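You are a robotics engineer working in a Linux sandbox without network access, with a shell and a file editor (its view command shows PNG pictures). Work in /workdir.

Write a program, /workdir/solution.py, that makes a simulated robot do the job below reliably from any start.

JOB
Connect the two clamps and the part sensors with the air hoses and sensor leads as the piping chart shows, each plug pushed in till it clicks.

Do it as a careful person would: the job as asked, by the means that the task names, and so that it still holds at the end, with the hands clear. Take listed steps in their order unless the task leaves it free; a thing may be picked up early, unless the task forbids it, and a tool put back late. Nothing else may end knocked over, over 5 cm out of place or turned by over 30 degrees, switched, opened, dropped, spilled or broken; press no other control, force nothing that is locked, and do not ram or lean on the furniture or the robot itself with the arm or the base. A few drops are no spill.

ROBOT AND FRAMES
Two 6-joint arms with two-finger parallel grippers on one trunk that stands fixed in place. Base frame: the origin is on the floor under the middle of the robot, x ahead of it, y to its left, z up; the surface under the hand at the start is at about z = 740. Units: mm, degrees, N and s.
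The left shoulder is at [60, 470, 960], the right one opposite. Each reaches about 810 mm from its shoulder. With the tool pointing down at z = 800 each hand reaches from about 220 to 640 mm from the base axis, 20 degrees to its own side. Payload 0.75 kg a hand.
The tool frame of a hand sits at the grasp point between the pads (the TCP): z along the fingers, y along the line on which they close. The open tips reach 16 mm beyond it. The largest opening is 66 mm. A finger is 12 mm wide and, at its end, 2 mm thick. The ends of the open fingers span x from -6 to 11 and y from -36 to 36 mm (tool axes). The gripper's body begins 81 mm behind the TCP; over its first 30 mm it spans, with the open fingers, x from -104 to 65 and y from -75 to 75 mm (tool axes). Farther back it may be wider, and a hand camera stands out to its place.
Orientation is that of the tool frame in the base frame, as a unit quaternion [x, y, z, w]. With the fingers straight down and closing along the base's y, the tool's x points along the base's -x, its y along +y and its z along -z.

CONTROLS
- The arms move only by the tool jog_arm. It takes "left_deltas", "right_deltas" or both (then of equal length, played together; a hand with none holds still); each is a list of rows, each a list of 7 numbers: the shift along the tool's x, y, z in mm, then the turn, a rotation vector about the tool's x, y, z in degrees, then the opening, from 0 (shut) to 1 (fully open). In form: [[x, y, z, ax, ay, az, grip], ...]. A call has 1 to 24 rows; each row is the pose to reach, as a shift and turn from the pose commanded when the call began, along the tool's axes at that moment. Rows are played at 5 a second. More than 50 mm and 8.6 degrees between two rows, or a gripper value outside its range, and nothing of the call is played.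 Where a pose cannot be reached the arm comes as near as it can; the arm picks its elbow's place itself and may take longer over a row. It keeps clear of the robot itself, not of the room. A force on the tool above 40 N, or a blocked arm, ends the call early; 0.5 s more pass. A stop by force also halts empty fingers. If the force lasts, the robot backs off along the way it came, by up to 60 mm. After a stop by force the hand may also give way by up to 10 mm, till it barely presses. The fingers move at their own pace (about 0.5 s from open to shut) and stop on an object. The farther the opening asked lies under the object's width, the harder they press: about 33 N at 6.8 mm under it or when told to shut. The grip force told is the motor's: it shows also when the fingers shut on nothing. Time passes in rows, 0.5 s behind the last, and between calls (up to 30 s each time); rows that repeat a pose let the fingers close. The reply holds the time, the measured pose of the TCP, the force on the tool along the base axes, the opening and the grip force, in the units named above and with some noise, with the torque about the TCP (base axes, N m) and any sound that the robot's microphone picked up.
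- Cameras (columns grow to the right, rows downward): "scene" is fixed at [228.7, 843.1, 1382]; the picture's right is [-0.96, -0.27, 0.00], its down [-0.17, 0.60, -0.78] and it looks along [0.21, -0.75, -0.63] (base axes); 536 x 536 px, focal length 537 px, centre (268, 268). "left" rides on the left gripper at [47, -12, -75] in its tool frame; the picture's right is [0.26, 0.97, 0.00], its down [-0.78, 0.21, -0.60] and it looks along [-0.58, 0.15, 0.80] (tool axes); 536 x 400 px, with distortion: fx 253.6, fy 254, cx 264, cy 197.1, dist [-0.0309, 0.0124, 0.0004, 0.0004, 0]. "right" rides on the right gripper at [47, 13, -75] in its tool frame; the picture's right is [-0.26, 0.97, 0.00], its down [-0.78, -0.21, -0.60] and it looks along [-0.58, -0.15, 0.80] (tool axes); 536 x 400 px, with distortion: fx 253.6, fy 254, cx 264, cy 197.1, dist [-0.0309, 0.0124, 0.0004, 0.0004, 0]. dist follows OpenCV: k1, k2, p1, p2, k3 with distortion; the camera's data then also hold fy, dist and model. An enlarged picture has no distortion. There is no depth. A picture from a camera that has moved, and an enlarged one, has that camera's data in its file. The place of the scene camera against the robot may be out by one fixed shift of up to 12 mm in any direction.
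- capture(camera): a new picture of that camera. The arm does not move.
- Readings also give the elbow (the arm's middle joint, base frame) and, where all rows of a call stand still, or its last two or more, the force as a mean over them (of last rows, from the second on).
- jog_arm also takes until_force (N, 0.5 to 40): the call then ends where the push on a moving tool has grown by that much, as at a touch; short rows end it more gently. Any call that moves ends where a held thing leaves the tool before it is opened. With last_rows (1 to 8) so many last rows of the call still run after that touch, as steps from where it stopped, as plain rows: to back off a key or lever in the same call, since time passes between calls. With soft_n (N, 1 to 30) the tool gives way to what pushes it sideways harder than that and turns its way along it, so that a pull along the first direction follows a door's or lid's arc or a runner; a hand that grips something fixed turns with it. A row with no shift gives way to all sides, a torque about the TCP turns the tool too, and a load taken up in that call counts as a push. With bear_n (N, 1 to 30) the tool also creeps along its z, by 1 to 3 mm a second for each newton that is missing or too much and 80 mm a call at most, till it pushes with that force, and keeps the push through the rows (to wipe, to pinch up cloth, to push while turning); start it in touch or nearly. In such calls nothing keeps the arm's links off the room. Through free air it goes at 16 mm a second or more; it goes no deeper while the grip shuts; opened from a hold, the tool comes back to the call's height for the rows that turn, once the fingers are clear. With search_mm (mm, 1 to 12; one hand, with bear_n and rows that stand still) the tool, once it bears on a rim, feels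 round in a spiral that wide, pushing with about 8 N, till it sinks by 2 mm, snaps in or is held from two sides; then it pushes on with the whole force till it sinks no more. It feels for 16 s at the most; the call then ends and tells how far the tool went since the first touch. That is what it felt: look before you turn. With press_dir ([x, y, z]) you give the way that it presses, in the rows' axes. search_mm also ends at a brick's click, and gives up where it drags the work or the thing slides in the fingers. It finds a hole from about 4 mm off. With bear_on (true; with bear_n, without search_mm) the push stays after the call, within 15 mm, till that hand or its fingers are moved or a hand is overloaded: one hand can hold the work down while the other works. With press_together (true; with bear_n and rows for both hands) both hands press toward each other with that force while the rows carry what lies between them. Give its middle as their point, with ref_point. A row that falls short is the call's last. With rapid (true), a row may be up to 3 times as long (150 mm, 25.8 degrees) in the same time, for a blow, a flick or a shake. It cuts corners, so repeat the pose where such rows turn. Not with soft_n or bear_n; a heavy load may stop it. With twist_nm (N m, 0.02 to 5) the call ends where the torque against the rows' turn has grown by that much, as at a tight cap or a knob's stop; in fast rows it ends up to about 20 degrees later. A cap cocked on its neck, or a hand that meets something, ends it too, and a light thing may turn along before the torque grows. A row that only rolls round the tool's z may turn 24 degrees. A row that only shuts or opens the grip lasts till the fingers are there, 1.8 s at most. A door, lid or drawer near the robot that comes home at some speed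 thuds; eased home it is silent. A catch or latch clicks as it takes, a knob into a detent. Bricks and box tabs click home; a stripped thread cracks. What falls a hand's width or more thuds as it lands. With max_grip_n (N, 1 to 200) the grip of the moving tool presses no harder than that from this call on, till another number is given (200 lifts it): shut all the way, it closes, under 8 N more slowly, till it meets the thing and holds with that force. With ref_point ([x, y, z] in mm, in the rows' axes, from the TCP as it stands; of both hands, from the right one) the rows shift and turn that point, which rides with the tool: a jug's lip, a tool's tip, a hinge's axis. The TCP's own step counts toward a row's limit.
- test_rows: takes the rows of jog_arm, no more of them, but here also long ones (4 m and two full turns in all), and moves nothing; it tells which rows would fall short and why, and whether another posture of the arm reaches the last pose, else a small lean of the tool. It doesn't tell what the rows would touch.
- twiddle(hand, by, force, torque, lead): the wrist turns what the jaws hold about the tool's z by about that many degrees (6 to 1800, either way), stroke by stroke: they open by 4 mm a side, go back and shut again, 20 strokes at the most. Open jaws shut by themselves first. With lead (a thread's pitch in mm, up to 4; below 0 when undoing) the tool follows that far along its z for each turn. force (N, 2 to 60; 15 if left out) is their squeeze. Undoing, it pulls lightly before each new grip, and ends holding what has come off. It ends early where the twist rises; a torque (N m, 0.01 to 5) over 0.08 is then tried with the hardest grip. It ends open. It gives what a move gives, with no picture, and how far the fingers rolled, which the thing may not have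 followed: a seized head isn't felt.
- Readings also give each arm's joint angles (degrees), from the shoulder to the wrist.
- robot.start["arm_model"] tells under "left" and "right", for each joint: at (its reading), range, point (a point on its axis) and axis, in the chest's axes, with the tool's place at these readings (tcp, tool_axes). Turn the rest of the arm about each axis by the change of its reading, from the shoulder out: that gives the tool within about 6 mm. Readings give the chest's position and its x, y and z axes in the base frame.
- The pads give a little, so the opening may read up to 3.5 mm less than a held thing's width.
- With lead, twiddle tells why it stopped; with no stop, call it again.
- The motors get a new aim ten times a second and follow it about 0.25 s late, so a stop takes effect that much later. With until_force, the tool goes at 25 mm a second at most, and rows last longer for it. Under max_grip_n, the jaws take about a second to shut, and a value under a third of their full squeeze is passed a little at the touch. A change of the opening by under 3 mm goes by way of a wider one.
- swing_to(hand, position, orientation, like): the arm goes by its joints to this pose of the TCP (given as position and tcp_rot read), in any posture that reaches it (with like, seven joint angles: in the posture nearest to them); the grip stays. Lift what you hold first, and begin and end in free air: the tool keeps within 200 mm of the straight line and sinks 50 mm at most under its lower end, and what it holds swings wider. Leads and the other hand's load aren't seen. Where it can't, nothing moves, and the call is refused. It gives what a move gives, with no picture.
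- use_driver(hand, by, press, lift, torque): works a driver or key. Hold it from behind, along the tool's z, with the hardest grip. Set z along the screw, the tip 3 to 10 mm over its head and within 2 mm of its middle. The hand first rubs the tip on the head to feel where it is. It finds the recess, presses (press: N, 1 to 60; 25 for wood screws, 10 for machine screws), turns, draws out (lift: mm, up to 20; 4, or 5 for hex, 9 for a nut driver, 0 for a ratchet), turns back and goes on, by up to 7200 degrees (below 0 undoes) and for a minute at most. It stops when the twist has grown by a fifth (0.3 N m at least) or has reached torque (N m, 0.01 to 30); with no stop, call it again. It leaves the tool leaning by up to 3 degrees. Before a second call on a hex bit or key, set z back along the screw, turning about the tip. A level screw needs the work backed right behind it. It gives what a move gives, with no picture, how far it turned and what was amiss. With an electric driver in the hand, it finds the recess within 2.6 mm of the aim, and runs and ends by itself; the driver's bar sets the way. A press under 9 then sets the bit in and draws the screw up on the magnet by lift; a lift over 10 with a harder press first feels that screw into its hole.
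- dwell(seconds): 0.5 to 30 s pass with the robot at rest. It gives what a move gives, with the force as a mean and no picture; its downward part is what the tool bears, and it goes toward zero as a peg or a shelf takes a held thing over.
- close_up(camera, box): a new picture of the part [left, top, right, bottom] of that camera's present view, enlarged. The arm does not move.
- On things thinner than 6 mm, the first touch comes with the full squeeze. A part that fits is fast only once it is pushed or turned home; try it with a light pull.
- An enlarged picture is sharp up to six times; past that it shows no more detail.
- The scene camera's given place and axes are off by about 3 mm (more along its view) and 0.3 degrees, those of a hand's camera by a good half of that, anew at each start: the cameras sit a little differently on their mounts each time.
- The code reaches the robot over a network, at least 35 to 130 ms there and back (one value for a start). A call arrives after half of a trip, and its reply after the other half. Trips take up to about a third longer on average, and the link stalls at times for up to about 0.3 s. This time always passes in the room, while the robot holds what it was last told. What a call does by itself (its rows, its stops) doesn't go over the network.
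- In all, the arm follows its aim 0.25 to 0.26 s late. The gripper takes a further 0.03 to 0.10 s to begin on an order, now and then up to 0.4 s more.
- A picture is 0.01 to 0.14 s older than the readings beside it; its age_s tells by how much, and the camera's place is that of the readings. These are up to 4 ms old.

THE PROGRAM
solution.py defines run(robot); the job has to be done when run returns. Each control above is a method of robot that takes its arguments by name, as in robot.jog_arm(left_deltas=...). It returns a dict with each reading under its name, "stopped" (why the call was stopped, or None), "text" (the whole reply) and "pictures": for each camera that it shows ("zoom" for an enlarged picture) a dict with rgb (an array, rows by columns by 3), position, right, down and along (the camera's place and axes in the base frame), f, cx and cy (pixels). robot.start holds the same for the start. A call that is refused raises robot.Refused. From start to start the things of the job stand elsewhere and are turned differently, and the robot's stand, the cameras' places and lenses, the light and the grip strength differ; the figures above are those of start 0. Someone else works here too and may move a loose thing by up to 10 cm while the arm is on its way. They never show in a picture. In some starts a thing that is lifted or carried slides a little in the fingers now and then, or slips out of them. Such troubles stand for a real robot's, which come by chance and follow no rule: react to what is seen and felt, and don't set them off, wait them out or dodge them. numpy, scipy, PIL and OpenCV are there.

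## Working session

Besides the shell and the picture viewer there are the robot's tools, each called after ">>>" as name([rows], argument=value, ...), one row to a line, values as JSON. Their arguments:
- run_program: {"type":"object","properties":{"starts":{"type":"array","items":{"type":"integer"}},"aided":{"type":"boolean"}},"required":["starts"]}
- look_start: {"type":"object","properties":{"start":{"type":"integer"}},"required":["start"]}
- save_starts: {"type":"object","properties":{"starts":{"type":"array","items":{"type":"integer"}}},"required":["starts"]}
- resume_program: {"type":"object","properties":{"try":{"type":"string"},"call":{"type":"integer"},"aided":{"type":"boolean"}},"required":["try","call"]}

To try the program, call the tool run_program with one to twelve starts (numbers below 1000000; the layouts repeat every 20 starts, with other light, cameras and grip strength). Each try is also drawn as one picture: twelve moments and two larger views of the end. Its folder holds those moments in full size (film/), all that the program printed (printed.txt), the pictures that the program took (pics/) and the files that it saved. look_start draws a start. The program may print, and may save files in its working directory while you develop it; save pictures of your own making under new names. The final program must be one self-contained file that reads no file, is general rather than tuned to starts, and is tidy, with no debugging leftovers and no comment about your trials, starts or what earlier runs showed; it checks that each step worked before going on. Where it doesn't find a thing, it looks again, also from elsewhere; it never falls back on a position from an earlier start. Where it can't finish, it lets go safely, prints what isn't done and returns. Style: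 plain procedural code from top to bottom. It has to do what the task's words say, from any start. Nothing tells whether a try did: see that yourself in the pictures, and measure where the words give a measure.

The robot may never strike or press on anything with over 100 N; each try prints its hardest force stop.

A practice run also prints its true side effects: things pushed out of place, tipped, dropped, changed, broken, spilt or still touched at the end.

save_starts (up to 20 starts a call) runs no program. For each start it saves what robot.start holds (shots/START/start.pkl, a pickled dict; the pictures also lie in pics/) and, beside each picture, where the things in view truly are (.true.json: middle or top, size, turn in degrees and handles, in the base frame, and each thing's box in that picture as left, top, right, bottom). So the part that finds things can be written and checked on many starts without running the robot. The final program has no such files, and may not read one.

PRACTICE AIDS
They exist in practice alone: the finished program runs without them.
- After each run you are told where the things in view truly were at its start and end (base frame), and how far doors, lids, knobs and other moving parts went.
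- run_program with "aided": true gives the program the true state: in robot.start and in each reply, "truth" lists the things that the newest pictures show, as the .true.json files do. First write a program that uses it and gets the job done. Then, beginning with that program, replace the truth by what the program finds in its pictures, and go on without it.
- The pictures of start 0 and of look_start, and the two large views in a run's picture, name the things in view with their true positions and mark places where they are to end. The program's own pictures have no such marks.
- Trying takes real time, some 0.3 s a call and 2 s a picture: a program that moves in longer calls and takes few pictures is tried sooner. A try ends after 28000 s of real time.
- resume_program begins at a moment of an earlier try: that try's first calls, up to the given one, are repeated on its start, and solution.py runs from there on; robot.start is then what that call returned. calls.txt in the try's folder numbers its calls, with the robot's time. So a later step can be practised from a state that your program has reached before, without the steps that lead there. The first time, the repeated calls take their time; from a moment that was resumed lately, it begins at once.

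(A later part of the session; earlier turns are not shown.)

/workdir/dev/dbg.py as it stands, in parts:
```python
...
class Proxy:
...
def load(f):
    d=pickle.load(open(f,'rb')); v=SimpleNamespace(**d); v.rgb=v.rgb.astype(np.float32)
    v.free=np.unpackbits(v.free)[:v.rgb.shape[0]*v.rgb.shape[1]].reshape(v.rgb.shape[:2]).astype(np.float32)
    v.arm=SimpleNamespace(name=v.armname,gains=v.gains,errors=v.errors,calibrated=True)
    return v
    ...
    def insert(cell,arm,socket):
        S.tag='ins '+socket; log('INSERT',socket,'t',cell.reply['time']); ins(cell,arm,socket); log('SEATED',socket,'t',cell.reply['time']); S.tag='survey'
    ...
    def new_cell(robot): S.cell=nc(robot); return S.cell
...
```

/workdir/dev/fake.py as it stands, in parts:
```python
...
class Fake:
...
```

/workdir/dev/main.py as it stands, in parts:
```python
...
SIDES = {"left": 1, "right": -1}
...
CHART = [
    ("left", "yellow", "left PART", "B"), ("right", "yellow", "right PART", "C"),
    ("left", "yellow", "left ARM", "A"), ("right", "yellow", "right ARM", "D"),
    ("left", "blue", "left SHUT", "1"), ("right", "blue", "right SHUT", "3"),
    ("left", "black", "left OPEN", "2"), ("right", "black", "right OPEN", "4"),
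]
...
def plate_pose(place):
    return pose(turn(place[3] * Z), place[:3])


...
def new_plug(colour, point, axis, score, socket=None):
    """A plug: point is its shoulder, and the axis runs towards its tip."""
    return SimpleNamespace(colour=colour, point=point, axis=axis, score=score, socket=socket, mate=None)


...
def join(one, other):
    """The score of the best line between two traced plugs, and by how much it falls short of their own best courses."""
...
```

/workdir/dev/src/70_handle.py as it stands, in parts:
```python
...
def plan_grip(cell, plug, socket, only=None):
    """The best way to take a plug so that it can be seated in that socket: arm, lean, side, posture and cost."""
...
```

View /workdir/start0/pics/000_scene.png

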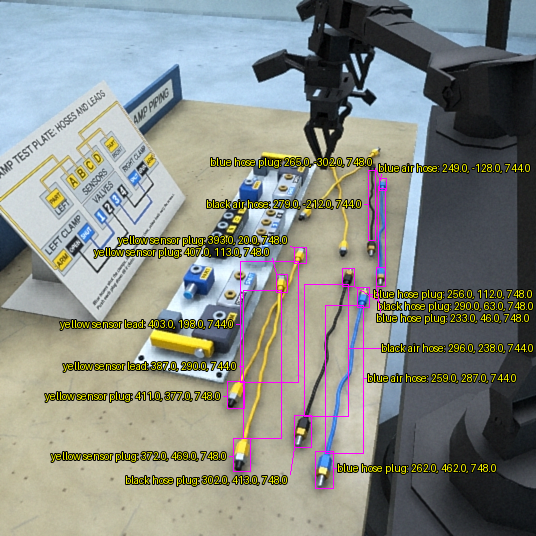

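```bash
cd /workdir; sed -n 1,150p runs/019_start0/log.txt | cut -c1-230
```

```text
[c1 v0 3s]   drive right [300.0, -500.0, 1110.0] len 369 err [-4.4, -0.1, -0.4] dq [-1.05, -0.78, 0.72, 1.07, 0.11, -0.98] q [-8.0, -22.0, 103.0, 1.0, 99.0, -8.0] F [-1.5, 1.4, -4.8]
[c2 v0 7s]   drive left [520.0, 80.0, 1000.0] len 185 err [-1.6, 0.6, -5.3] dq [0.16, 0.27, 0.38, -0.76, 0.25, 0.38] q [-35.0, 28.0, 71.0, -21.0, 49.0, -146.0] F [-7.6, 5.6, -1.9]
[c3 v1 10s]   sight left rims 494 True moved [-2.49, -1.95, 0.97] [-0.6, 4.4, 5.6] 0.5s
[c4 v1 14s]   drive left [426.0, 171.0, 1000.0] len 122 err [1.8, 1.7, -0.8] dq [0.11, -0.03, 0.11, 0.46, -0.27, -0.37] q [-34.0, 28.0, 63.0, -13.0, 96.0, -65.0] F [-7.9, 4.2, -3.0]
[c5 v2 15s]   sight left rims 297 True moved [-1.06, 0.79, -2.05] [-3.3, 2.8, 2.3] 0.1s
[c6 v2 19s]   drive left [432.0, 251.0, 1000.0] len 77 err [0.9, -0.3, 0.8] dq [0.06, 0.04, -0.26, -0.06, -0.01, -0.22] q [-34.0, 24.0, 69.0, 7.0, 100.0, 27.0] F [5.8, -3.1, -0.3]
[c7 v3 21s]   sight left rims 424 True moved [0.12, 0.27, -0.17] [-0.8, -2.2, -0.7] 0.1s
[c8 v3 25s]   drive left [432.0, 251.0, 1000.0] len 1 err [-0.3, -0.6, 0.3] dq [0.0, -0.19, 0.24, -0.2, -0.3, 0.05] q [-27.0, 18.0, 77.0, -9.0, 90.0, 124.0] F [7.5, -5.0, 2.3]
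[c9 v4 28s]   sight left rims 373 True moved [0.19, 0.02, -0.24] [-1.0, -0.1, 0.2] 0.1s
[c10 v4 32s]   drive left [373.0, 172.0, 1000.0] len 99 err [0.8, 0.9, 3.4] dq [0.0, -0.37, -0.05, 0.59, 0.07, 0.15] q [-49.0, -5.0, 116.0, 21.0, 34.0, 148.0] F [5.2, -4.2, 0.7]
[c11 v5 34s]   sight left rims 443 True moved [-0.1, 0.16, -0.3] [-0.7, 0.3, -0.7] 0.1s
[c13 v5 42s]   drive left [300.0, 500.0, 1110.0] len 352 err [-0.6, -0.4, -3.6] dq [1.13, 0.45, 0.35, -1.47, 0.27, 1.06] q [8.0, -21.0, 102.0, -1.0, 100.0, 8.0] F [-3.2, -0.6, -4.5]
[c14 v5 46s]   drive right [373.0, -148.0, 1000.0] len 378 err [-1.3, 5.2, -5.0] dq [0.87, 0.99, -0.49, -0.7, -0.05, 0.8] q [46.0, 13.0, 87.0, 2.0, 72.0, -15.0] F [-5.5, -5.0, -1.8]
[c15 v6 50s]   sight right rims 481 True moved [1.32, 1.25, 1.35] [4.1, -0.7, -6.0] 0.4s
[c16 v6 54s]   drive right [424.0, -76.0, 1000.0] len 91 err [0.4, 0.8, 1.1] dq [0.12, 0.26, -0.51, -0.4, 0.31, 0.24] q [61.0, 36.0, 56.0, -38.0, 89.0, -88.0] F [-4.6, -8.8, -1.1]
[c17 v7 56s]   sight right rims 321 True moved [-0.16, 0.67, -0.34] [-0.4, -4.6, 2.2] 0.1s
[c18 v7 59s]   drive right [365.0, -157.0, 1000.0] len 101 err [-2.9, 0.6, 3.1] dq [0.38, -0.62, 0.23, -0.1, 0.04, 0.73] q [52.0, -4.0, 115.0, -23.0, 36.0, -143.0] F [3.1, 6.1, 0.2]
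[c19 v8 61s]   sight right rims 440 True moved [0.06, -0.07, -0.0] [-0.2, -0.6, 0.7] 0.1s
[c20 v8 64s]   drive right [485.0, -77.0, 1000.0] len 146 err [0.6, 1.2, -6.7] dq [0.03, 0.9, -0.43, 0.06, 0.15, -0.63] q [44.0, 39.0, 46.0, -4.0, 82.0, -167.0] F [-10.7, -9.2, -2.8]
[c21 v9 65s]   sight right rims 408 True moved [-0.1, -0.23, -0.21] [1.1, -1.1, -0.5] 0.1s
[c23 v9 74s]   drive right [426.0, -157.0, 1000.0] len 101 err [-0.4, 0.1, 0.1] dq [-0.12, -0.07, 0.17, 0.38, -0.05, -0.04] q [35.0, 30.0, 60.0, 14.0, 97.0, 66.0] F [8.2, 7.4, 1.3]
[c24 v10 75s]   sight right rims 322 True moved [0.15, -0.26, -0.04] [1.1, 0.7, -0.5] 0.1s
[c25 v10 79s]   drive right [321.0, 108.0, 1000.0] len 285 err [2.7, -1.8, -2.0] dq [-0.16, -0.04, 0.31, -0.52, -0.18, -0.3] q [60.0, 36.0, 56.0, 21.0, 56.0, 143.0] F [-5.3, -10.1, -1.3]
[c26 v11 81s]   sight right rims 124 True moved [-0.05, 0.13, 0.06] [1.4, -0.3, -0.4] 0.1s
[c27 v11 82s]   drive right [381.0, 28.0, 1000.0] len 96 err [0.1, 0.5, 1.4] dq [0.03, 0.04, -0.32, -0.1, 0.21, 0.13] q [50.0, 29.0, 68.0, 29.0, 56.0, 129.0] F [6.7, 8.9, 0.9]
[c28 v12 84s]   sight right rims 256 True moved [0.06, 0.05, 0.02] [0.5, -0.1, -0.4] 0.1s
[c28 v12 85s] LINES yellow [11, 12] 1.6s
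[c28 v12 85s]      0  0.9 [-119, 7, 8] [-0.01, -0.99, -0.1] tr 14.2
[c28 v12 85s]      1  0.77 [-201, -11, 7] [-0.12, 0.97, -0.2] tr 12.7
[c28 v12 85s]      2  0.6 [-102, 100, 10] [0.25, -0.91, -0.33] tr 13.7
[c28 v12 85s]      3  0.59 [-95, -107, 33] [0.31, 0.64, -0.7] tr 7.5
[c28 v12 85s]      4  0.54 [-94, -112, 20] [0.33, 0.69, -0.65] tr 7.2
[c28 v12 85s]      5  0.46 [-61, 228, 62] [0.03, -0.98, 0.21] tr -0.1
[c28 v12 85s]      6  0.28 [-66, 284, 52] [-0.21, 0.98, -0.06] tr 2.1
[c28 v12 85s] TAKE left PART [-119, 7, 8] [-0.01, -0.99, -0.1] cost 1.7 left 56.0 [0.0, -0.1, 0.99] t 58.4
[c29 v12 91s]   drive right [300.0, -500.0, 1110.0] len 546 err [-1.6, -0.8, -3.9] dq [-1.36, -0.29, 1.01, 1.36, -0.56, -0.86] q [-8.0, -22.0, 103.0, 1.0, 99.0, -8.0] F [-2.8, 1.6, -4.1]
[c30 v12 97s]   drive left [387.0, 54.0, 796.0] len 547 err [-4.9, -6.6, 2.4] dq [-0.99, 0.04, -0.79, 1.11, 0.56, -0.99] q [-45.0, 37.0, 92.0, -35.0, 36.0, -108.0] F [1.2, -0.9, 1.8]
[c31 v13 98s]   near (array([-0.8, -0.4,  1.7]), 7) 0.1s
[c31 v13 98s]   room 23.0
[c32 v13 100s]   drive left [388.0, 44.0, 770.0] len 29 err [-1.1, -0.0, -0.6] dq [-0.2, -0.07, 0.17, 0.34, -0.29, -0.31] q [-43.0, 41.0, 93.0, -52.0, 33.0, -90.0] F [0.3, -1.5, 2.3]
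[c33 v13 103s]   drive left [387.0, 34.0, 756.0] len 17 err [0.0, -0.1, 0.2] dq [0.02, -0.05, 0.16, -0.48, -0.15, 0.6] q [-44.0, 44.0, 91.0, -53.0, 32.0, -89.0] F [-4.6, 5.6, 5.8]
[c35 v13 109s]   drive left [388.0, 33.0, 796.0] len 40 err [-0.4, 1.1, -3.2] dq [-0.03, 0.22, 0.24, 0.01, -0.39, 0.14] q [-44.0, 40.0, 91.0, -47.0, 34.0, -95.0] F [4.5, -4.6, -4.8]
[c36 v14 111s]   held 0.81 [25.4 -0.2 24.3] [56.4 -0.6] w 16.3
[c38 v14 134s]   drive left [540.0, 163.0, 839.0] len 205 err [-1.7, -2.5, -0.6] dq [-0.28, 0.05, -0.14, -0.49, -0.03, 0.14] q [-47.0, 40.0, 92.0, 81.0, 45.0, -117.0] F [-5.3, 4.1, 2.3]
[c38 v14 134s] INSERT left PART t 83.0
[c39 v15 135s]   held 0.8 [25.2 -0.4 25. ] [57.  -0.8] w 16.3
[c39 v15 135s]   socket 0.54 (array([ 0.2, -1.1, -0.3]), 'TIP', array([-1.4, -1.5, 12.5]))
[c40 v15 139s]   drive left [539.0, 162.0, 834.0] len 5 err [0.1, -0.9, 1.7] dq [0.01, -0.25, 0.15, 0.31, -0.28, -0.14] q [-47.0, 41.0, 92.0, 83.0, 45.0, -119.0] F [0.0, -0.9, 2.4]
[c41 v15 141s]    inch h 5.0 err [0.2, -0.4, 0.1] tilt [0.1, -0.1] dq [0.03, 0.57, 0.01, 0.52, -0.0, -0.7] F [0.4, -0.4, 3.4]
[c42 v16 142s]   held 0.77 [25.1 -0.3 25.2] [56.9 -0.7] w 16.3
[c42 v16 142s]   socket 0.57 (array([ 0.3, -1. , -0.5]), 'TIP', array([ 0.3, -0.4,  5.3]))
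[c43 v16 144s]    inch h 3.0 err [0.3, -0.5, 0.7] tilt [0.2, -0.0] dq [0.02, 0.18, 0.05, 0.33, -0.11, -0.36] F [0.6, -1.0, 2.0]
[c44 v16 147s]    inch h 1.5 err [-0.6, 0.7, -1.5] tilt [-0.1, 0.4] dq [-0.03, 0.4, -0.04, -0.13, 0.14, 0.17] F [-0.8, 1.6, 1.3]
[c45 v16 149s]    inch h 1.0 err [0.2, 0.5, -0.5] tilt [0.2, 0.2] dq [0.02, 0.04, -0.0, 0.39, 0.06, -0.58] F [-0.4, 0.2, 2.4]
[c46 v16 152s]    inch h 1.0 err [-0.5, 0.6, -1.2] tilt [0.0, -0.0] dq [-0.01, -0.01, 0.02, -0.31, -0.05, -0.02] F [-0.6, 0.8, 1.5]
[c47 v16 154s]    inch h 1.0 err [-0.5, -0.0, -1.3] tilt [0.2, -0.4] dq [-0.03, 0.02, 0.02, 0.13, -0.04, -0.57] F [1.5, -0.2, 1.4]
[c48 v16 157s]    inch h -4.0 err [0.0, -0.1, 1.8] tilt [0.5, -0.2] dq [-0.05, 0.39, -0.01, 0.81, 0.16, -0.63] F [-3.7, 3.5, 5.4]
[c49 v17 159s]   held 0.7 [25.3 -0.5 24.8] [57.8 -0.7] w 16.3
[c49 v17 159s]   socket 0.6 (array([ 0.4, -1.2, -0.4]), 'TIP', array([-0.6, -0.2, -2.3]))
[c50 v17 164s]   reply jog_arm None | heard snap []
[c50 v17 164s]    press 19 True tip [  0.9  -1.  -11. ] F [-7.4, 3.8, 16.3]
[c50 v17 164s]   EASE 0
[c51 v17 170s]    press 1 False tip [  0.4  -0.8 -10.9] F [2.2, -1.2, 5.3]
[c51 v17 170s]   eased 1.9 [-0.7  0.4  0. ] [2.2, -1.2, 5.3]
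[c51 v17 170s] SEATED left PART t 94.6
[c53 v17 175s]   drive left [381.0, 156.0, 847.0] len 159 err [-3.6, 3.1, -8.2] dq [-0.23, 0.81, 0.32, -0.6, -0.07, -0.07] q [-66.0, 30.0, 115.0, 81.0, 57.0, -138.0] F [3.9, -5.3, -3.8]
[c55 v17 183s]   drive left [478.0, 391.0, 1000.0] len 300 err [-2.9, 0.8, 0.8] dq [0.07, -0.52, 0.33, 0.29, 0.35, 0.18] q [-3.0, -6.0, 116.0, -27.0, 38.0, -136.0] F [3.3, -0.2, 0.3]
[c56 v18 184s]   sight left rims 309 True moved [0.33, -0.24, -0.03] [0.9, 1.6, 0.4] 0.1s
[c57 v18 187s]   drive left [538.0, 231.0, 1000.0] len 173 err [-2.6, -0.1, -6.4] dq [-0.2, 0.22, 0.59, 0.37, -0.08, -0.3] q [-18.0, 18.0, 87.0, -32.0, 51.0, -123.0] F [-6.5, 1.6, -0.7]
[c58 v19 189s]   sight left rims 401 True moved [0.06, -0.24, -0.04] [1.0, 0.6, -0.1] 0.1s
[c58 v19 191s] LINES yellow [18, 19] 2.4s
[c58 v19 191s]      0  0.85 [-101, 390, 9] [-0.1, 0.99, -0.11] tr 12.9 mate 8 [23.7  0.8]
[c58 v19 191s]      1  0.82 [-146, 483, 9] [-0.42, 0.89, -0.19] tr 14.3 mate 7 [15.1  5.6]
[c58 v19 191s]      2  0.74 [-196, -12, 14] [-0.58, 0.5, -0.65] tr 8.6
[c58 v19 191s]      3  0.63 [-89, -107, 14] [0.31, 0.94, -0.12] tr 8.6
[c58 v19 191s]      4  0.49 [325, 249, 9] [0.44, -0.76, -0.48] tr 8.6
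[c58 v19 191s]      5  0.44 [-30, 294, 136] [-0.99, -0.07, 0.12] tr 5.4
[c58 v19 191s]      6  0.43 [309, 245, 3] [0.23, -0.97, -0.11] tr 6.9
[c58 v19 191s]      7  0.3 [-51, 285, 59] [0.14, 0.85, -0.5] tr 6.4 mate 1 [15.1  5.6]
[c58 v19 191s]      8 left PART 1.0 [40, 162, 52] [-0.0, -0.0, -1.0] tr 11.6 mate 0 [23.7  0.8]
[c58 v19 191s] TAKE B [-101, 390, 9] [-0.1, 0.99, -0.11] cost 2.2 left 56.0 [-0.11, 0.1, 0.99] t 107.6
[c60 v19 202s]   drive left [405.0, 348.0, 797.0] len 263 err [1.6, -4.1, 0.4] dq [-0.32, 0.01, -0.34, -0.13, -0.28, 0.07] q [-33.0, 29.0, 108.0, 29.0, 60.0, 31.0] F [1.0, -1.2, 2.6]
[c61 v20 204s]   near (array([ 0.5, -0.6,  0.2]), 6) 0.2s
[c61 v20 204s]   room 11.0
[c62 v20 206s]   drive left [406.0, 357.0, 770.0] len 31 err [-0.1, 1.0, -0.2] dq [0.12, -0.08, 0.21, 0.09, -0.21, 0.07] q [-34.0, 34.0, 108.0, 35.0, 60.0, 27.0] F [-5.0, 2.5, 2.7]
[c63 v20 208s]   drive left [407.0, 367.0, 755.0] len 17 err [2.4, -2.2, 1.8] dq [0.02, -0.13, -0.52, -0.38, 0.14, 0.58] q [-32.0, 36.0, 108.0, 36.0, 58.0, 27.0] F [0.6, -3.1, 5.0]
[c65 v20 217s]   drive left [409.0, 366.0, 797.0] len 40 err [-0.4, 0.1, 0.1] dq [-0.01, 0.05, -0.09, -0.12, 0.23, -0.22] q [-32.0, 30.0, 109.0, 34.0, 62.0, 30.0] F [4.2, -4.0, -4.1]
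[c66 v21 218s]   held 0.69 [26.9  1.1 27.1] [56.2  0.6] w 16.0
[c68 v21 244s]   drive left [538.0, 20.0, 842.0] len 372 err [-3.9, -0.2, -6.8] dq [-0.19, 0.28, 0.25, -1.0, -0.08, 0.63] q [-55.0, 55.0, 62.0, 66.0, 48.0, -97.0] F [-7.6, 7.8, 3.2]
[c68 v21 244s] INSERT B t 132.8
[c69 v22 246s]   held 0.67 [27.1  0.5 28. ] [56.9  0.8] w 16.0
[c69 v22 246s]   socket 0.6 (array([ 0.3, -1.2,  0.5]), 'TIP', array([-4.2,  0.6,  5. ]))
[c70 v22 251s]   drive left [537.0, 19.0, 838.0] len 4 err [0.2, -0.6, -1.6] dq [-0.04, 0.28, -0.07, 0.53, -0.09, -0.01] q [-55.0, 55.0, 62.0, 69.0, 47.0, -99.0] F [-1.8, 0.7, 2.7]
[c71 v22 253s]    inch h 5.0 err [1.1, -0.1, 0.8] tilt [0.6, 0.0] dq [0.01, 0.05, 0.28, 0.81, -0.11, -1.15] F [1.5, -1.4, 1.0]
[c72 v23 254s]   held 0.74 [27.2  0.8 27.8] [57.   0.7] w 16.0
[c72 v23 254s]   socket 0.53 (array([ 0.2, -1.1,  0.4]), 'TIP', array([1. , 0.2, 5.9]))
[c73 v23 257s]    inch h 3.0 err [0.4, -0.1, 1.3] tilt [0.3, -0.1] dq [0.03, 0.01, 0.22, 0.01, -0.35, -0.09] F [1.1, -2.2, 1.2]
[c74 v23 259s]    inch h 1.5 err [-0.4, 0.4, -2.1] tilt [0.5, 0.1] dq [0.04, 0.01, 1.2, 1.58, -1.01, -1.22] F [2.8, -5.2, 0.6]
[c75 v23 262s]    inch h 1.0 err [-0.3, 0.5, -1.7] tilt [0.5, 0.0] dq [0.01, 0.0, 0.03, 0.05, -0.01, -0.13] F [-2.7, 2.9, 1.3]
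[c76 v23 268s]    inch h 1.0 err [-0.2, 0.4, -1.6] tilt [0.6, -0.2] dq [-0.0, -0.0, 0.0, 0.06, 0.03, -0.3] F [-4.7, 4.9, 2.9]
[c77 v23 272s]    inch h -4.0 err [0.2, -0.1, 1.0] tilt [0.4, -0.1] dq [0.18, 0.02, 0.4, 0.45, -0.93, -0.03] F [0.8, -3.3, 2.8]
[c78 v24 274s]   held 0.63 [27.4  1.  28.1] [57.1  0.9] w 16.0
[c78 v24 274s]   socket 0.6 (array([ 0.4, -0.9, -0.1]), 'TIP', array([ 0.2, -0.1, -2.9]))
[c79 v24 282s]    press 19 False tip [ 7.5 -0.6 -8.7] F [-4.0, 1.7, 15.0]
[c80 v25 284s]   held 0.4 [28.1  1.2 23. ] [59.5  2.3] w 14.1
[c80 v25 284s]   socket 0.63 (array([ 0.7, -1.4, -0.1]), 'TIP', array([ 2.4,  0.3, -6.7]))
[c81 v25 295s]    press 25 False tip [ 4.3 -0.3 -8.7] F [-5.9, 5.0, 22.0]
[c82 v26 297s]   held 0.51 [30.3  0.7 18.1] [73.5  0.9] w 14.1
[c82 v26 297s]   socket 0.59 (array([ 0.7, -1.8, -0.4]), 'TIP', array([-1.1, -0.2, -8. ]))
[c83 v26 297s] TROUBLE Trouble('a move was refused: 31 is not a number from 1 to 30')
[c85 v26 310s]   drive left [392.0, 20.0, 853.0] len 155 err [-10.4, 9.8, -40.1] dq [-0.15, 2.79, 1.29, -2.34, -1.92, 0.29] q [-70.0, 44.0, 91.0, 78.0, 53.0, -125.0] F [3.1, -6.7, -5.3]
[c87 v26 330s]   drive left [409.0, 365.0, 788.0] len 337 err [-3.0, 5.3, -12.0] dq [0.1, 2.63, -0.76, 0.54, 1.02, 0.77] q [-32.0, 34.0, 108.0, 35.0, 62.0, 30.0] F [-1.4, 0.0, 2.2]
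[c88 v26 335s]   drive left [409.0, 365.0, 763.0] len 14 err [-3.0, 2.9, -7.2] dq [0.04, 1.09, 0.23, 0.38, -0.3, -0.0] q [-32.0, 36.0, 109.0, 36.0, 58.0, 27.0] F [1.3, -0.7, 3.0]
[c90 v26 343s]   drive left [406.0, 342.0, 794.0] len 45 err [-3.6, 3.4, -7.8] dq [0.01, 1.22, 0.22, 0.21, 0.0, -0.4] q [-36.0, 33.0, 106.0, 33.0, 65.0, 29.0] F [-0.3, 1.3, -4.4]
[c91 v26 346s]   drive left [478.0, 311.0, 1000.0] len 229 err [-2.0, 3.4, -11.2] dq [-0.06, 1.03, 0.96, 0.83, 0.22, -0.33] q [-26.0, 31.0, 61.0, 12.0, 106.0, 36.0] F [-8.9, 3.7, -2.6]
[c92 v27 348s]   sight left rims 223 True moved [0.0, 0.03, 0.01] [-0.3, -0.2, -0.2] 0.1s
[c93 v27 350s]   drive left [358.0, 391.0, 1000.0] len 141 err [3.7, 1.0, -2.1] dq [0.09, 0.83, -0.59, 0.45, -0.02, 0.41] q [-17.0, 5.0, 98.0, 5.0, 97.0, 13.0] F [6.9, -2.9, 0.0]
[c94 v28 352s]   sight left rims 76 True moved [-0.15, -0.01, 0.22] [0.1, 0.4, 0.2] 0.1s
[c94 v28 353s] LINES yellow [27, 28] 1.2s
[c94 v28 353s]      0  0.87 [-175, 487, 9] [-0.42, 0.91, -0.07] tr 12.4
[c94 v28 353s]      1  0.3 [-57, 244, 52] [0.12, -0.95, -0.28] tr 6.2
[c94 v28 353s]      2  0.25 [-64, 255, 68] [0.12, -0.92, -0.37] tr 6.4
[c94 v28 353s]      3 left PART 1.0 [40, 162, 52] [-0.0, -0.0, -1.0] tr 11.8
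[c95 v28 357s]   drive left [324.0, 187.0, 1000.0] len 208 err [-1.6, 3.4, -5.0] dq [0.61, 0.5, 0.65, -0.77, 0.49, 0.74] q [-40.0, 16.0, 83.0, -14.0, 97.0, -39.0] F [-5.6, 4.4, -1.5]
[c96 v29 359s]   sight left rims 120 True moved [0.05, 0.05, 0.18] [0.0, 0.2, -0.3] 0.1s
[c96 v29 361s] LINES yellow [27, 28, 29] 2.1s
[c96 v29 361s]      0  0.87 [-175, 487, 9] [-0.42, 0.91, -0.07] tr 12.6 mate 1 [25.9  0.6]
[c96 v29 361s]      1  0.85 [-208, 174, 7] [-0.48, -0.88, -0.03] tr 13.9 mate 0 [25.9  0.6]
[c96 v29 361s]      2  0.68 [-199, -11, 14] [-0.08, 0.58, -0.81] tr 7.4
[c96 v29 361s]      3 left PART 1.0 [40, 162, 52] [-0.0, -0.0, -1.0] tr 10.3
[c97 v29 407s]   drive left [668.0, 376.0, 1000.0] len 392 err [1.0, -5.2, -13.9] dq [-1.01, 1.32, -0.56, 1.91, -0.12, -0.86] q [0.0, 44.0, 44.0, -32.0, 75.0, -116.0] F [-13.8, -0.5, -3.2]
[c98 v30 411s]   sight left rims 233 True moved [0.08, -0.23, 0.05] [1.2, 0.0, -0.7] 0.1s
[c99 v30 413s]   drive left [608.0, 456.0, 1000.0] len 106 err [3.3, -0.5, -9.8] dq [-0.28, 1.43, -0.67, 0.75, -0.11, -1.12] q [6.0, 20.0, 84.0, -28.0, 48.0, -131.0] F [5.6, 0.6, -0.9]
[c100 v31 416s]   sight left rims 58 True moved [0.16, -0.09, 0.09] [0.8, 0.2, 0.1] 0.1s
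[c100 v31 420s] LINES yellow [27, 28, 29, 30, 31] 4.0s
[c100 v31 420s]      0  0.87 [-175, 488, 8] [-0.42, 0.91, -0.05] tr 13.4 mate 1 [26.   0.8]
[c100 v31 420s]      1  0.84 [-208, 174, 8] [-0.48, -0.88, -0.03] tr 13.3 mate 0 [26.   0.8]
[c100 v31 420s]      2  0.68 [-199, -11, 14] [-0.08, 0.57, -0.82] tr 7.3
[c100 v31 420s]      3 left PART 1.0 [40, 162, 52] [-0.0, -0.0, -1.0] tr 9.6
[c101 v31 426s]   drive left [424.0, 108.0, 1000.0] len 394 err [-1.1, 3.9, -10.8] dq [1.17, 0.73, 0.87, -3.7, 0.62, 2.13] q [-39.0, 10.0, 98.0, -23.0, 39.0, -146.0] F [-4.7, 4.1, 0.2]
[c102 v32 428s]   sight left rims 346 True moved [-0.05, -0.05, -0.01] [-0.2, -0.3, -0.3] 0.1s
[c103 v32 430s]   drive left [364.0, 28.0, 1000.0] len 103 err [-3.2, -1.7, -4.7] dq [0.22, 0.24, 0.83, -1.69, -0.41, -0.12] q [-48.0, 33.0, 57.0, -21.0, 84.0, -108.0] F [-5.1, 6.4, -1.3]
[c104 v33 433s]   sight left rims 203 True moved [-0.02, 0.09, 0.04] [0.1, 0.1, -0.3] 0.1s
[c104 v33 442s] LINES yellow [27, 28, 29, 30, 31, 32, 33] 9.0s
[c104 v33 442s]      0  0.9 [-211, 176, 9] [-0.56, -0.83, -0.06] tr 13.8 mate 3 [26.3  0.5]
[c104 v33 442s]      1  0.83 [-201, -10, 7] [-0.11, 0.99, -0.06] tr 11.0
[c104 v33 442s]      2  0.79 [-161, 99, 9] [-0.72, -0.51, -0.47] tr 12.5 mate 7 [21.8  0.1]
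[c104 v33 442s]      3  0.78 [-176, 487, 10] [-0.42, 0.91, -0.0] tr 13.0 mate 0 [26.3  0.5]
[c104 v33 442s]      4  0.63 [-174, 477, 41] [-0.41, 0.9, -0.15] tr 6.2
[c104 v33 442s]      5  0.61 [-93, -117, 14] [0.25, 0.24, -0.94] tr 8.4
```

```bash
cd /workdir; ls shots/7 shots/7/pics; python3 - <<'E'
import json
t=json.load(open('shots/7/pics/000_scene.true.json'))
t=t['things'] if isinstance(t,dict) else t
for x in t: print({k:v for k,v in x.items() if k!='box'})
E
cat tmp/t2.py | head -80
```

```text
shots/7:
pics
start.pkl

shots/7/pics:
000_left.json
000_left.png
000_left.true.json
000_right.json
000_right.png
000_right.true.json
000_scene.json
000_scene.png
000_scene.true.json
{'name': 'blue air hose', 'centre': [295.0, 161.0, 744.0], 'corners': [[299.0, 313.0, 747.0], [299.0, 313.0, 747.0], [291.0, 9.0, 747.0], [291.0, 9.0, 747.0]], 'top_z': 748.0}
{'name': 'blue hose plug', 'centre': [299.0, 336.0, 748.0], 'size': [16.0, 18.0, 50.0], 'yaw': -80.0, 'tilt': 90, 'foot_top_z': [740.0, 756.0]}
{'name': 'blue hose plug', 'centre': [291.0, -14.0, 748.0], 'size': [16.0, 18.0, 50.0], 'yaw': -120.0, 'tilt': 90, 'foot_top_z': [740.0, 756.0]}
{'name': 'black air hose', 'centre': [350.0, 117.0, 744.0], 'corners': [[346.0, -35.0, 747.0], [355.0, 269.0, 747.0], [355.0, 269.0, 747.0], [346.0, -35.0, 747.0]], 'top_z': 748.0}
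{'name': 'black hose plug', 'centre': [356.0, 292.0, 748.0], 'size': [16.0, 18.0, 50.0], 'yaw': -129.0, 'tilt': 90, 'foot_top_z': [740.0, 756.0]}
{'name': 'black hose plug', 'centre': [345.0, -58.0, 748.0], 'size': [16.0, 18.0, 50.0], 'yaw': -73.0, 'tilt': 90, 'foot_top_z': [740.0, 756.0]}
{'name': 'yellow sensor lead', 'centre': [396.0, 122.0, 744.0], 'corners': [[396.0, -36.0, 747.0], [396.0, 280.0, 747.0], [396.0, 280.0, 747.0], [396.0, -36.0, 747.0]], 'top_z': 748.0}
{'name': 'yellow sensor plug', 'centre': [396.0, 301.0, 748.0], 'size': [15.0, 18.0, 46.0], 'yaw': -105.0, 'tilt': 90, 'foot_top_z': [740.0, 755.0]}
{'name': 'yellow sensor plug', 'centre': [396.0, -57.0, 748.0], 'size': [15.0, 18.0, 46.0], 'yaw': -74.0, 'tilt': 90, 'foot_top_z': [740.0, 755.0]}
{'name': 'yellow sensor lead', 'centre': [461.0, 167.0, 744.0], 'corners': [[471.0, 9.0, 747.0], [451.0, 325.0, 747.0], [451.0, 325.0, 747.0], [471.0, 9.0, 747.0]], 'top_z': 748.0}
{'name': 'yellow sensor plug', 'centre': [450.0, 346.0, 748.0], 'size': [15.0, 18.0, 46.0], 'yaw': -102.0, 'tilt': 90, 'foot_top_z': [740.0, 755.0]}
{'name': 'yellow sensor plug', 'centre': [473.0, -12.0, 748.0], 'size': [15.0, 18.0, 46.0], 'yaw': -69.0, 'tilt': 90, 'foot_top_z': [740.0, 755.0]}
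{'name': 'blue air hose', 'centre': [284.0, -255.0, 744.0], 'corners': [[282.0, -407.0, 747.0], [287.0, -103.0, 747.0], [287.0, -103.0, 747.0], [282.0, -407.0, 747.0]], 'top_z': 748.0}
{'name': 'blue hose plug', 'centre': [287.0, -80.0, 748.0], 'size': [16.0, 18.0, 50.0], 'yaw': -80.0, 'tilt': 90, 'foot_top_z': [740.0, 756.0]}
{'name': 'blue hose plug', 'centre': [282.0, -430.0, 748.0], 'size': [16.0, 18.0, 50.0], 'yaw': -119.0, 'tilt': 90, 'foot_top_z': [740.0, 756.0]}
{'name': 'black air hose', 'centre': [341.0, -359.0, 744.0], 'corners': [[345.0, -511.0, 747.0], [339.0, -207.0, 747.0], [339.0, -207.0, 747.0], [345.0, -511.0, 747.0]], 'top_z': 748.0}
import sys,os; sys.path.insert(0,'/workdir/dev'); sys.path.insert(0,'/workdir')
os.makedirs('/workdir/tmp/dry',exist_ok=True); os.chdir('/workdir/tmp/dry')
from dbg import *
import fake, json
n=int(sys.argv[1])
def sp(cell,view): view.rims=100; cell.sightings[view.arm.name].append(0); cell.place=np.array([508,2,740,-0.02]); cell.plate=plate_pose(cell.place); return True
M.sight_plate=sp
oc=fake.Fake.capture
def cap(s,camera): return oc(s,camera) if camera!='scene' else dict(pictures=dict(scene=s.start['pictures']['scene'],zoom=s.start['pictures']['scene']))
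fake.Fake.capture=cap
fake.Fake.swing_to=lambda s,**k:s.reply()
rng=np.random.default_rng(0)
fp=M.find_plugs
def find_plugs(cell,views,c):
    fp(cell,views[:1],c); s=1 if len(cell.seated)%4<2 else -1
    return [new_plug(c,np.array([340,40*s,748.]),-s*Y,0.8),new_plug(c,np.array([340,420*s,748.]),s*Y,0.8)][len(cell.seated)%2:]
M.find_plugs=find_plugs; M.join=lambda a,b:(20,1)
import dbg; dbg.join=M.join
osp=M.see_plug
M.see_plug=lambda v,p:(osp(v,p),plug_frame(p.point,p.axis))[1]
M.see_held=lambda v,h:rng.random()>0.15
M.see_socket=lambda cell,v,n,g,s,h:(setattr(v,"share",1),g)[1]
oj=fake.Fake.jog_arm
def ja(s,**k):
    r=oj(s,**k)
    if 'bear_n' in k and rng.random()>0.4: r['heard']='snap'
    return r
fake.Fake.jog_arm=ja
orr=fake.Fake.reply
def reply(s): r=orr(s); r['left_opening']=r['right_opening']=16.; return r
fake.Fake.reply=reply
M.CHART[:]=M.CHART[:2]
import solution
f=fake.Fake(n); solution.run(f); print('rows',f.rows)
```

```bash
cd /workdir; python3 - <<'E'
import json,glob
for n in range(20):
    out={}
    for f in glob.glob(f'shots/{n}/pics/*.true.json'):
        t=json.load(open(f)); t=t['things'] if isinstance(t,dict) else t
        for x in t:
            if 'plug' not in x['name']: out[(x['name'][:6],tuple(x['centre']))]=x
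    print(n,[(k[0],[int(v) for v in k[1][:2]]) for k in out])
E
grep -h "place\|plate" runs/011_start*/printed.txt | head -20
```

```text
0 [('blue a', [259, 287]), ('black ', [296, 238]), ('yellow', [387, 290]), ('yellow', [403, 198]), ('blue a', [249, -128]), ('black ', [279, -212])]
1 [('blue a', [300, 79]), ('black ', [351, 46]), ('yellow', [422, 142]), ('yellow', [451, 51]), ('blue a', [299, -402]), ('black ', [359, -381])]
2 [('blue a', [313, 334]), ('black ', [507, 339]), ('yellow', [400, 284]), ('yellow', [457, 257]), ('blue a', [290, -136]), ('black ', [342, -193])]
3 [('blue a', [355, 230]), ('black ', [278, 140]), ('yellow', [330, 108]), ('yellow', [396, 115]), ('blue a', [241, -339]), ('black ', [398, -401])]
4 [('blue a', [268, 132]), ('black ', [303, 122]), ('yellow', [346, 122]), ('yellow', [398, 151]), ('blue a', [232, -335]), ('black ', [296, -300])]
5 [('blue a', [251, 210]), ('black ', [301, 236]), ('yellow', [353, 221]), ('yellow', [414, 296]), ('blue a', [264, -226]), ('black ', [303, -222])]
6 [('blue a', [247, 132]), ('black ', [353, 192]), ('yellow', [347, 102]), ('yellow', [404, 127]), ('blue a', [253, -356]), ('black ', [302, -340])]
7 [('blue a', [295, 161]), ('black ', [350, 117]), ('yellow', [396, 122]), ('yellow', [461, 167]), ('blue a', [284, -255]), ('black ', [341, -359])]
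8 [('blue a', [243, 308]), ('black ', [294, 300]), ('yellow', [353, 307]), ('yellow', [404, 284]), ('blue a', [237, -137]), ('black ', [290, -139])]
9 [('blue a', [284, 94]), ('black ', [342, 107]), ('yellow', [386, 113]), ('yellow', [460, 177]), ('blue a', [290, -348]), ('black ', [452, -423])]
10 [('blue a', [285, 162]), ('black ', [407, 251]), ('yellow', [381, 173]), ('yellow', [430, 170]), ('blue a', [303, -294]), ('black ', [353, -272])]
11 [('blue a', [302, 214]), ('black ', [343, 186]), ('yellow', [382, 194]), ('yellow', [432, 209]), ('blue a', [298, -246]), ('black ', [354, -242])]
12 [('blue a', [312, 175]), ('black ', [353, 172]), ('yellow', [471, 236]), ('yellow', [427, 218]), ('blue a', [316, -340]), ('black ', [278, -217])]
13 [('blue a', [255, 187]), ('black ', [328, 245]), ('yellow', [416, 233]), ('yellow', [406, 140]), ('blue a', [247, -259]), ('black ', [311, -335])]
14 [('blue a', [373, 241]), ('black ', [383, 255]), ('yellow', [356, 176]), ('yellow', [457, 191]), ('blue a', [310, -341]), ('black ', [336, -265])]
15 [('blue a', [294, 247]), ('black ', [338, 279]), ('yellow', [370, 284]), ('yellow', [398, 192]), ('blue a', [288, -213]), ('black ', [358, -237])]
16 [('blue a', [288, 125]), ('black ', [345, 97]), ('yellow', [473, 214]), ('yellow', [436, 142]), ('blue a', [289, -333]), ('black ', [353, -322])]
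17 [('blue a', [366, 251]), ('black ', [295, 135]), ('yellow', [328, 140]), ('yellow', [395, 175]), ('blue a', [238, -301]), ('black ', [281, -319])]
18 [('blue a', [389, 282]), ('black ', [358, 149]), ('yellow', [467, 233]), ('yellow', [426, 176]), ('blue a', [299, -264]), ('black ', [429, -349])]
19 [('blue a', [245, 109]), ('black ', [307, 107]), ('yellow', [344, 71]), ('yellow', [406, 58]), ('blue a', [255, -416]), ('black ', [280, -323])]
    raise Trouble(f"the {arm.name} camera sees too little of the plate")
main.Trouble: the left camera sees too little of the plate
    raise Trouble(f"the {arm.name} camera sees too little of the plate")
main.Trouble: the left camera sees too little of the plate
    raise Trouble(f"the {arm.name} camera sees too little of the plate")
main.Trouble: the left camera sees too little of the plate
    raise Trouble(f"the {arm.name} camera sees too little of the plate")
main.Trouble: the left camera sees too little of the plate
```

```bash
cd /workdir; cat > tmp/t10.py <<'E'
import sys,glob; sys.path.insert(0,'/workdir/dev')
from dbg import *
import fake
for r in sorted(glob.glob('runs/019*')+glob.glob('runs/015*')+glob.glob('runs/011*')):
    f=sorted(glob.glob(r+'/v*.pkl'))
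    if f:
        d=pickle.load(open(f[-1],'rb'))
        if 'plate' in d: print(r,d['plate'][:2,3].round(),np.degrees(np.arctan2(d['plate'][1,0],d['plate'][0,0])).round(1))
cell=M.new_cell(fake.Fake(0))
for px,py,yaw in [(500,0,0),(600,-170,0),(600,80,0),(500,-170,0),(500,80,0),(600,-170,8),(600,-170,-8),(600,-45,0)]:
    cell.place=np.array([px,py,740,np.radians(yaw)]); cell.plate=plate_pose(cell.place); cell.seated=[]
    row=[]
    for side,colour,dev,blk in CHART:
        s=SIDES[side]; x={'yellow':-120 if 'PART' in dev else -170,'blue':-265,'black':-215}[colour]
        o=[]
        for y0 in (20,110):
            inner=new_plug(colour,np.array([px+x,py+s*y0,748.]),-s*Y,1); outer=new_plug(colour,np.array([px+x,py+s*(y0+370),748.]),s*Y,1)
            a=plan_grip(cell,outer,dev); b=plan_grip(cell,inner,blk)
            o.append(f'{min(a.cost,99):.0f}{a.arm.name[0]}/{min(b.cost,99):.0f}{b.arm.name[0]}')
        row.append(dev[0]+dev.split()[1][:3]+' '+' '.join(o)); cell.seated+=[dev,blk]
    print((px,py,yaw),' | '.join(row))
E
timeout 500 python3 tmp/t10.py
```

```text
runs/011_start0 [508.   1.] -0.2
runs/011_start1 [ 548. -161.] -1.1
runs/011_start14 [564. -53.] -0.6
runs/011_start19 [ 521. -146.] 0.6
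runs/011_start2 [565.  53.] 0.4
runs/011_start3 [ 508. -106.] -0.7
runs/011_start5 [516.   5.] 0.2
runs/011_start6 [ 497. -120.] -2.3
runs/015_start0 [506.   3.] -0.1
runs/015_start10 [555. -54.] -0.1
runs/015_start5 [514.   4.] 0.2
runs/019_start0 [506.   2.] -0.1
runs/019_start10 [556. -55.] -0.2
runs/019_start12 [556. -50.] 0.2
runs/019_start5 [514.   4.] 0.3
runs/019_start7 [ 566. -110.] -1.3
(500, 0, 0) lPAR 2l/2l 2l/2l | rPAR 2r/2r 2r/2r | lARM 2l/2l 2l/2l | rARM 2r/2r 2r/2r | lSHU 5l/5l 5l/5l | rSHU 5r/5r 5r/5r | lOPE 2l/2l 2l/2l | rOPE 2r/2r 2r/2r
(600, -170, 0) lPAR 4l/4r 3l/99l | rPAR 2r/2r 2r/2r | lARM 2l/3r 2l/17r | rARM 2r/2r 2r/2r | lSHU 2l/2r 2l/3r | rSHU 2r/2r 2r/2r | lOPE 2l/2r 2l/4r | rOPE 2r/2r 2r/2r
(600, 80, 0) lPAR 2l/1l 2l/2l | rPAR 2r/99r 2r/99r | lARM 2l/2l 2l/2l | rARM 2r/6r 2r/6r | lSHU 2l/2l 2l/2l | rSHU 2r/3l 2r/3r | lOPE 2l/2l 2l/2l | rOPE 2r/2r 2r/2r
(500, -170, 0) lPAR 2l/2r 2l/7r | rPAR 2r/2r 2r/2r | lARM 2l/2r 2l/4r | rARM 2r/2r 2r/2r | lSHU 5l/5r 5l/6l | rSHU 5r/5r 5r/5r | lOPE 2l/2r 2l/3r | rOPE 2r/2r 2r/2r
(500, 80, 0) lPAR 2l/2l 2l/2l | rPAR 2r/2r 2r/3r | lARM 2l/2l 2l/2l | rARM 2r/2r 2r/2r | lSHU 5l/5l 5l/5l | rSHU 5r/5r 5r/5r | lOPE 2l/2l 2l/2l | rOPE 2r/2r 2r/2r
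(600, -170, 8) lPAR 5l/4r 4l/99l | rPAR 2r/2r 2r/2r | lARM 2l/3r 2l/17r | rARM 2r/2r 2r/2r | lSHU 2l/2r 2l/3r | rSHU 2r/2r 2r/2r | lOPE 2l/2r 2l/4r | rOPE 2r/2r 2r/2r
(600, -170, -8) lPAR 99l/4r 99l/99l | rPAR 3r/2r 3r/4r | lARM 2l/3r 2l/17r | rARM 2r/2r 2r/2r | lSHU 2l/2r 2l/3r | rSHU 2r/2r 2r/2r | lOPE 2l/2r 2l/4r | rOPE 2r/2r 2r/2r
(600, -45, 0) lPAR 2l/6l 2l/6l | rPAR 2r/2r 2r/2r | lARM 2l/3l 2l/3l | rARM 2r/2r 2r/2r | lSHU 2l/2l 2l/2l | rSHU 2r/2r 2r/2r | lOPE 2l/3l 2l/3l | rOPE 2r/2r 2r/2r
```

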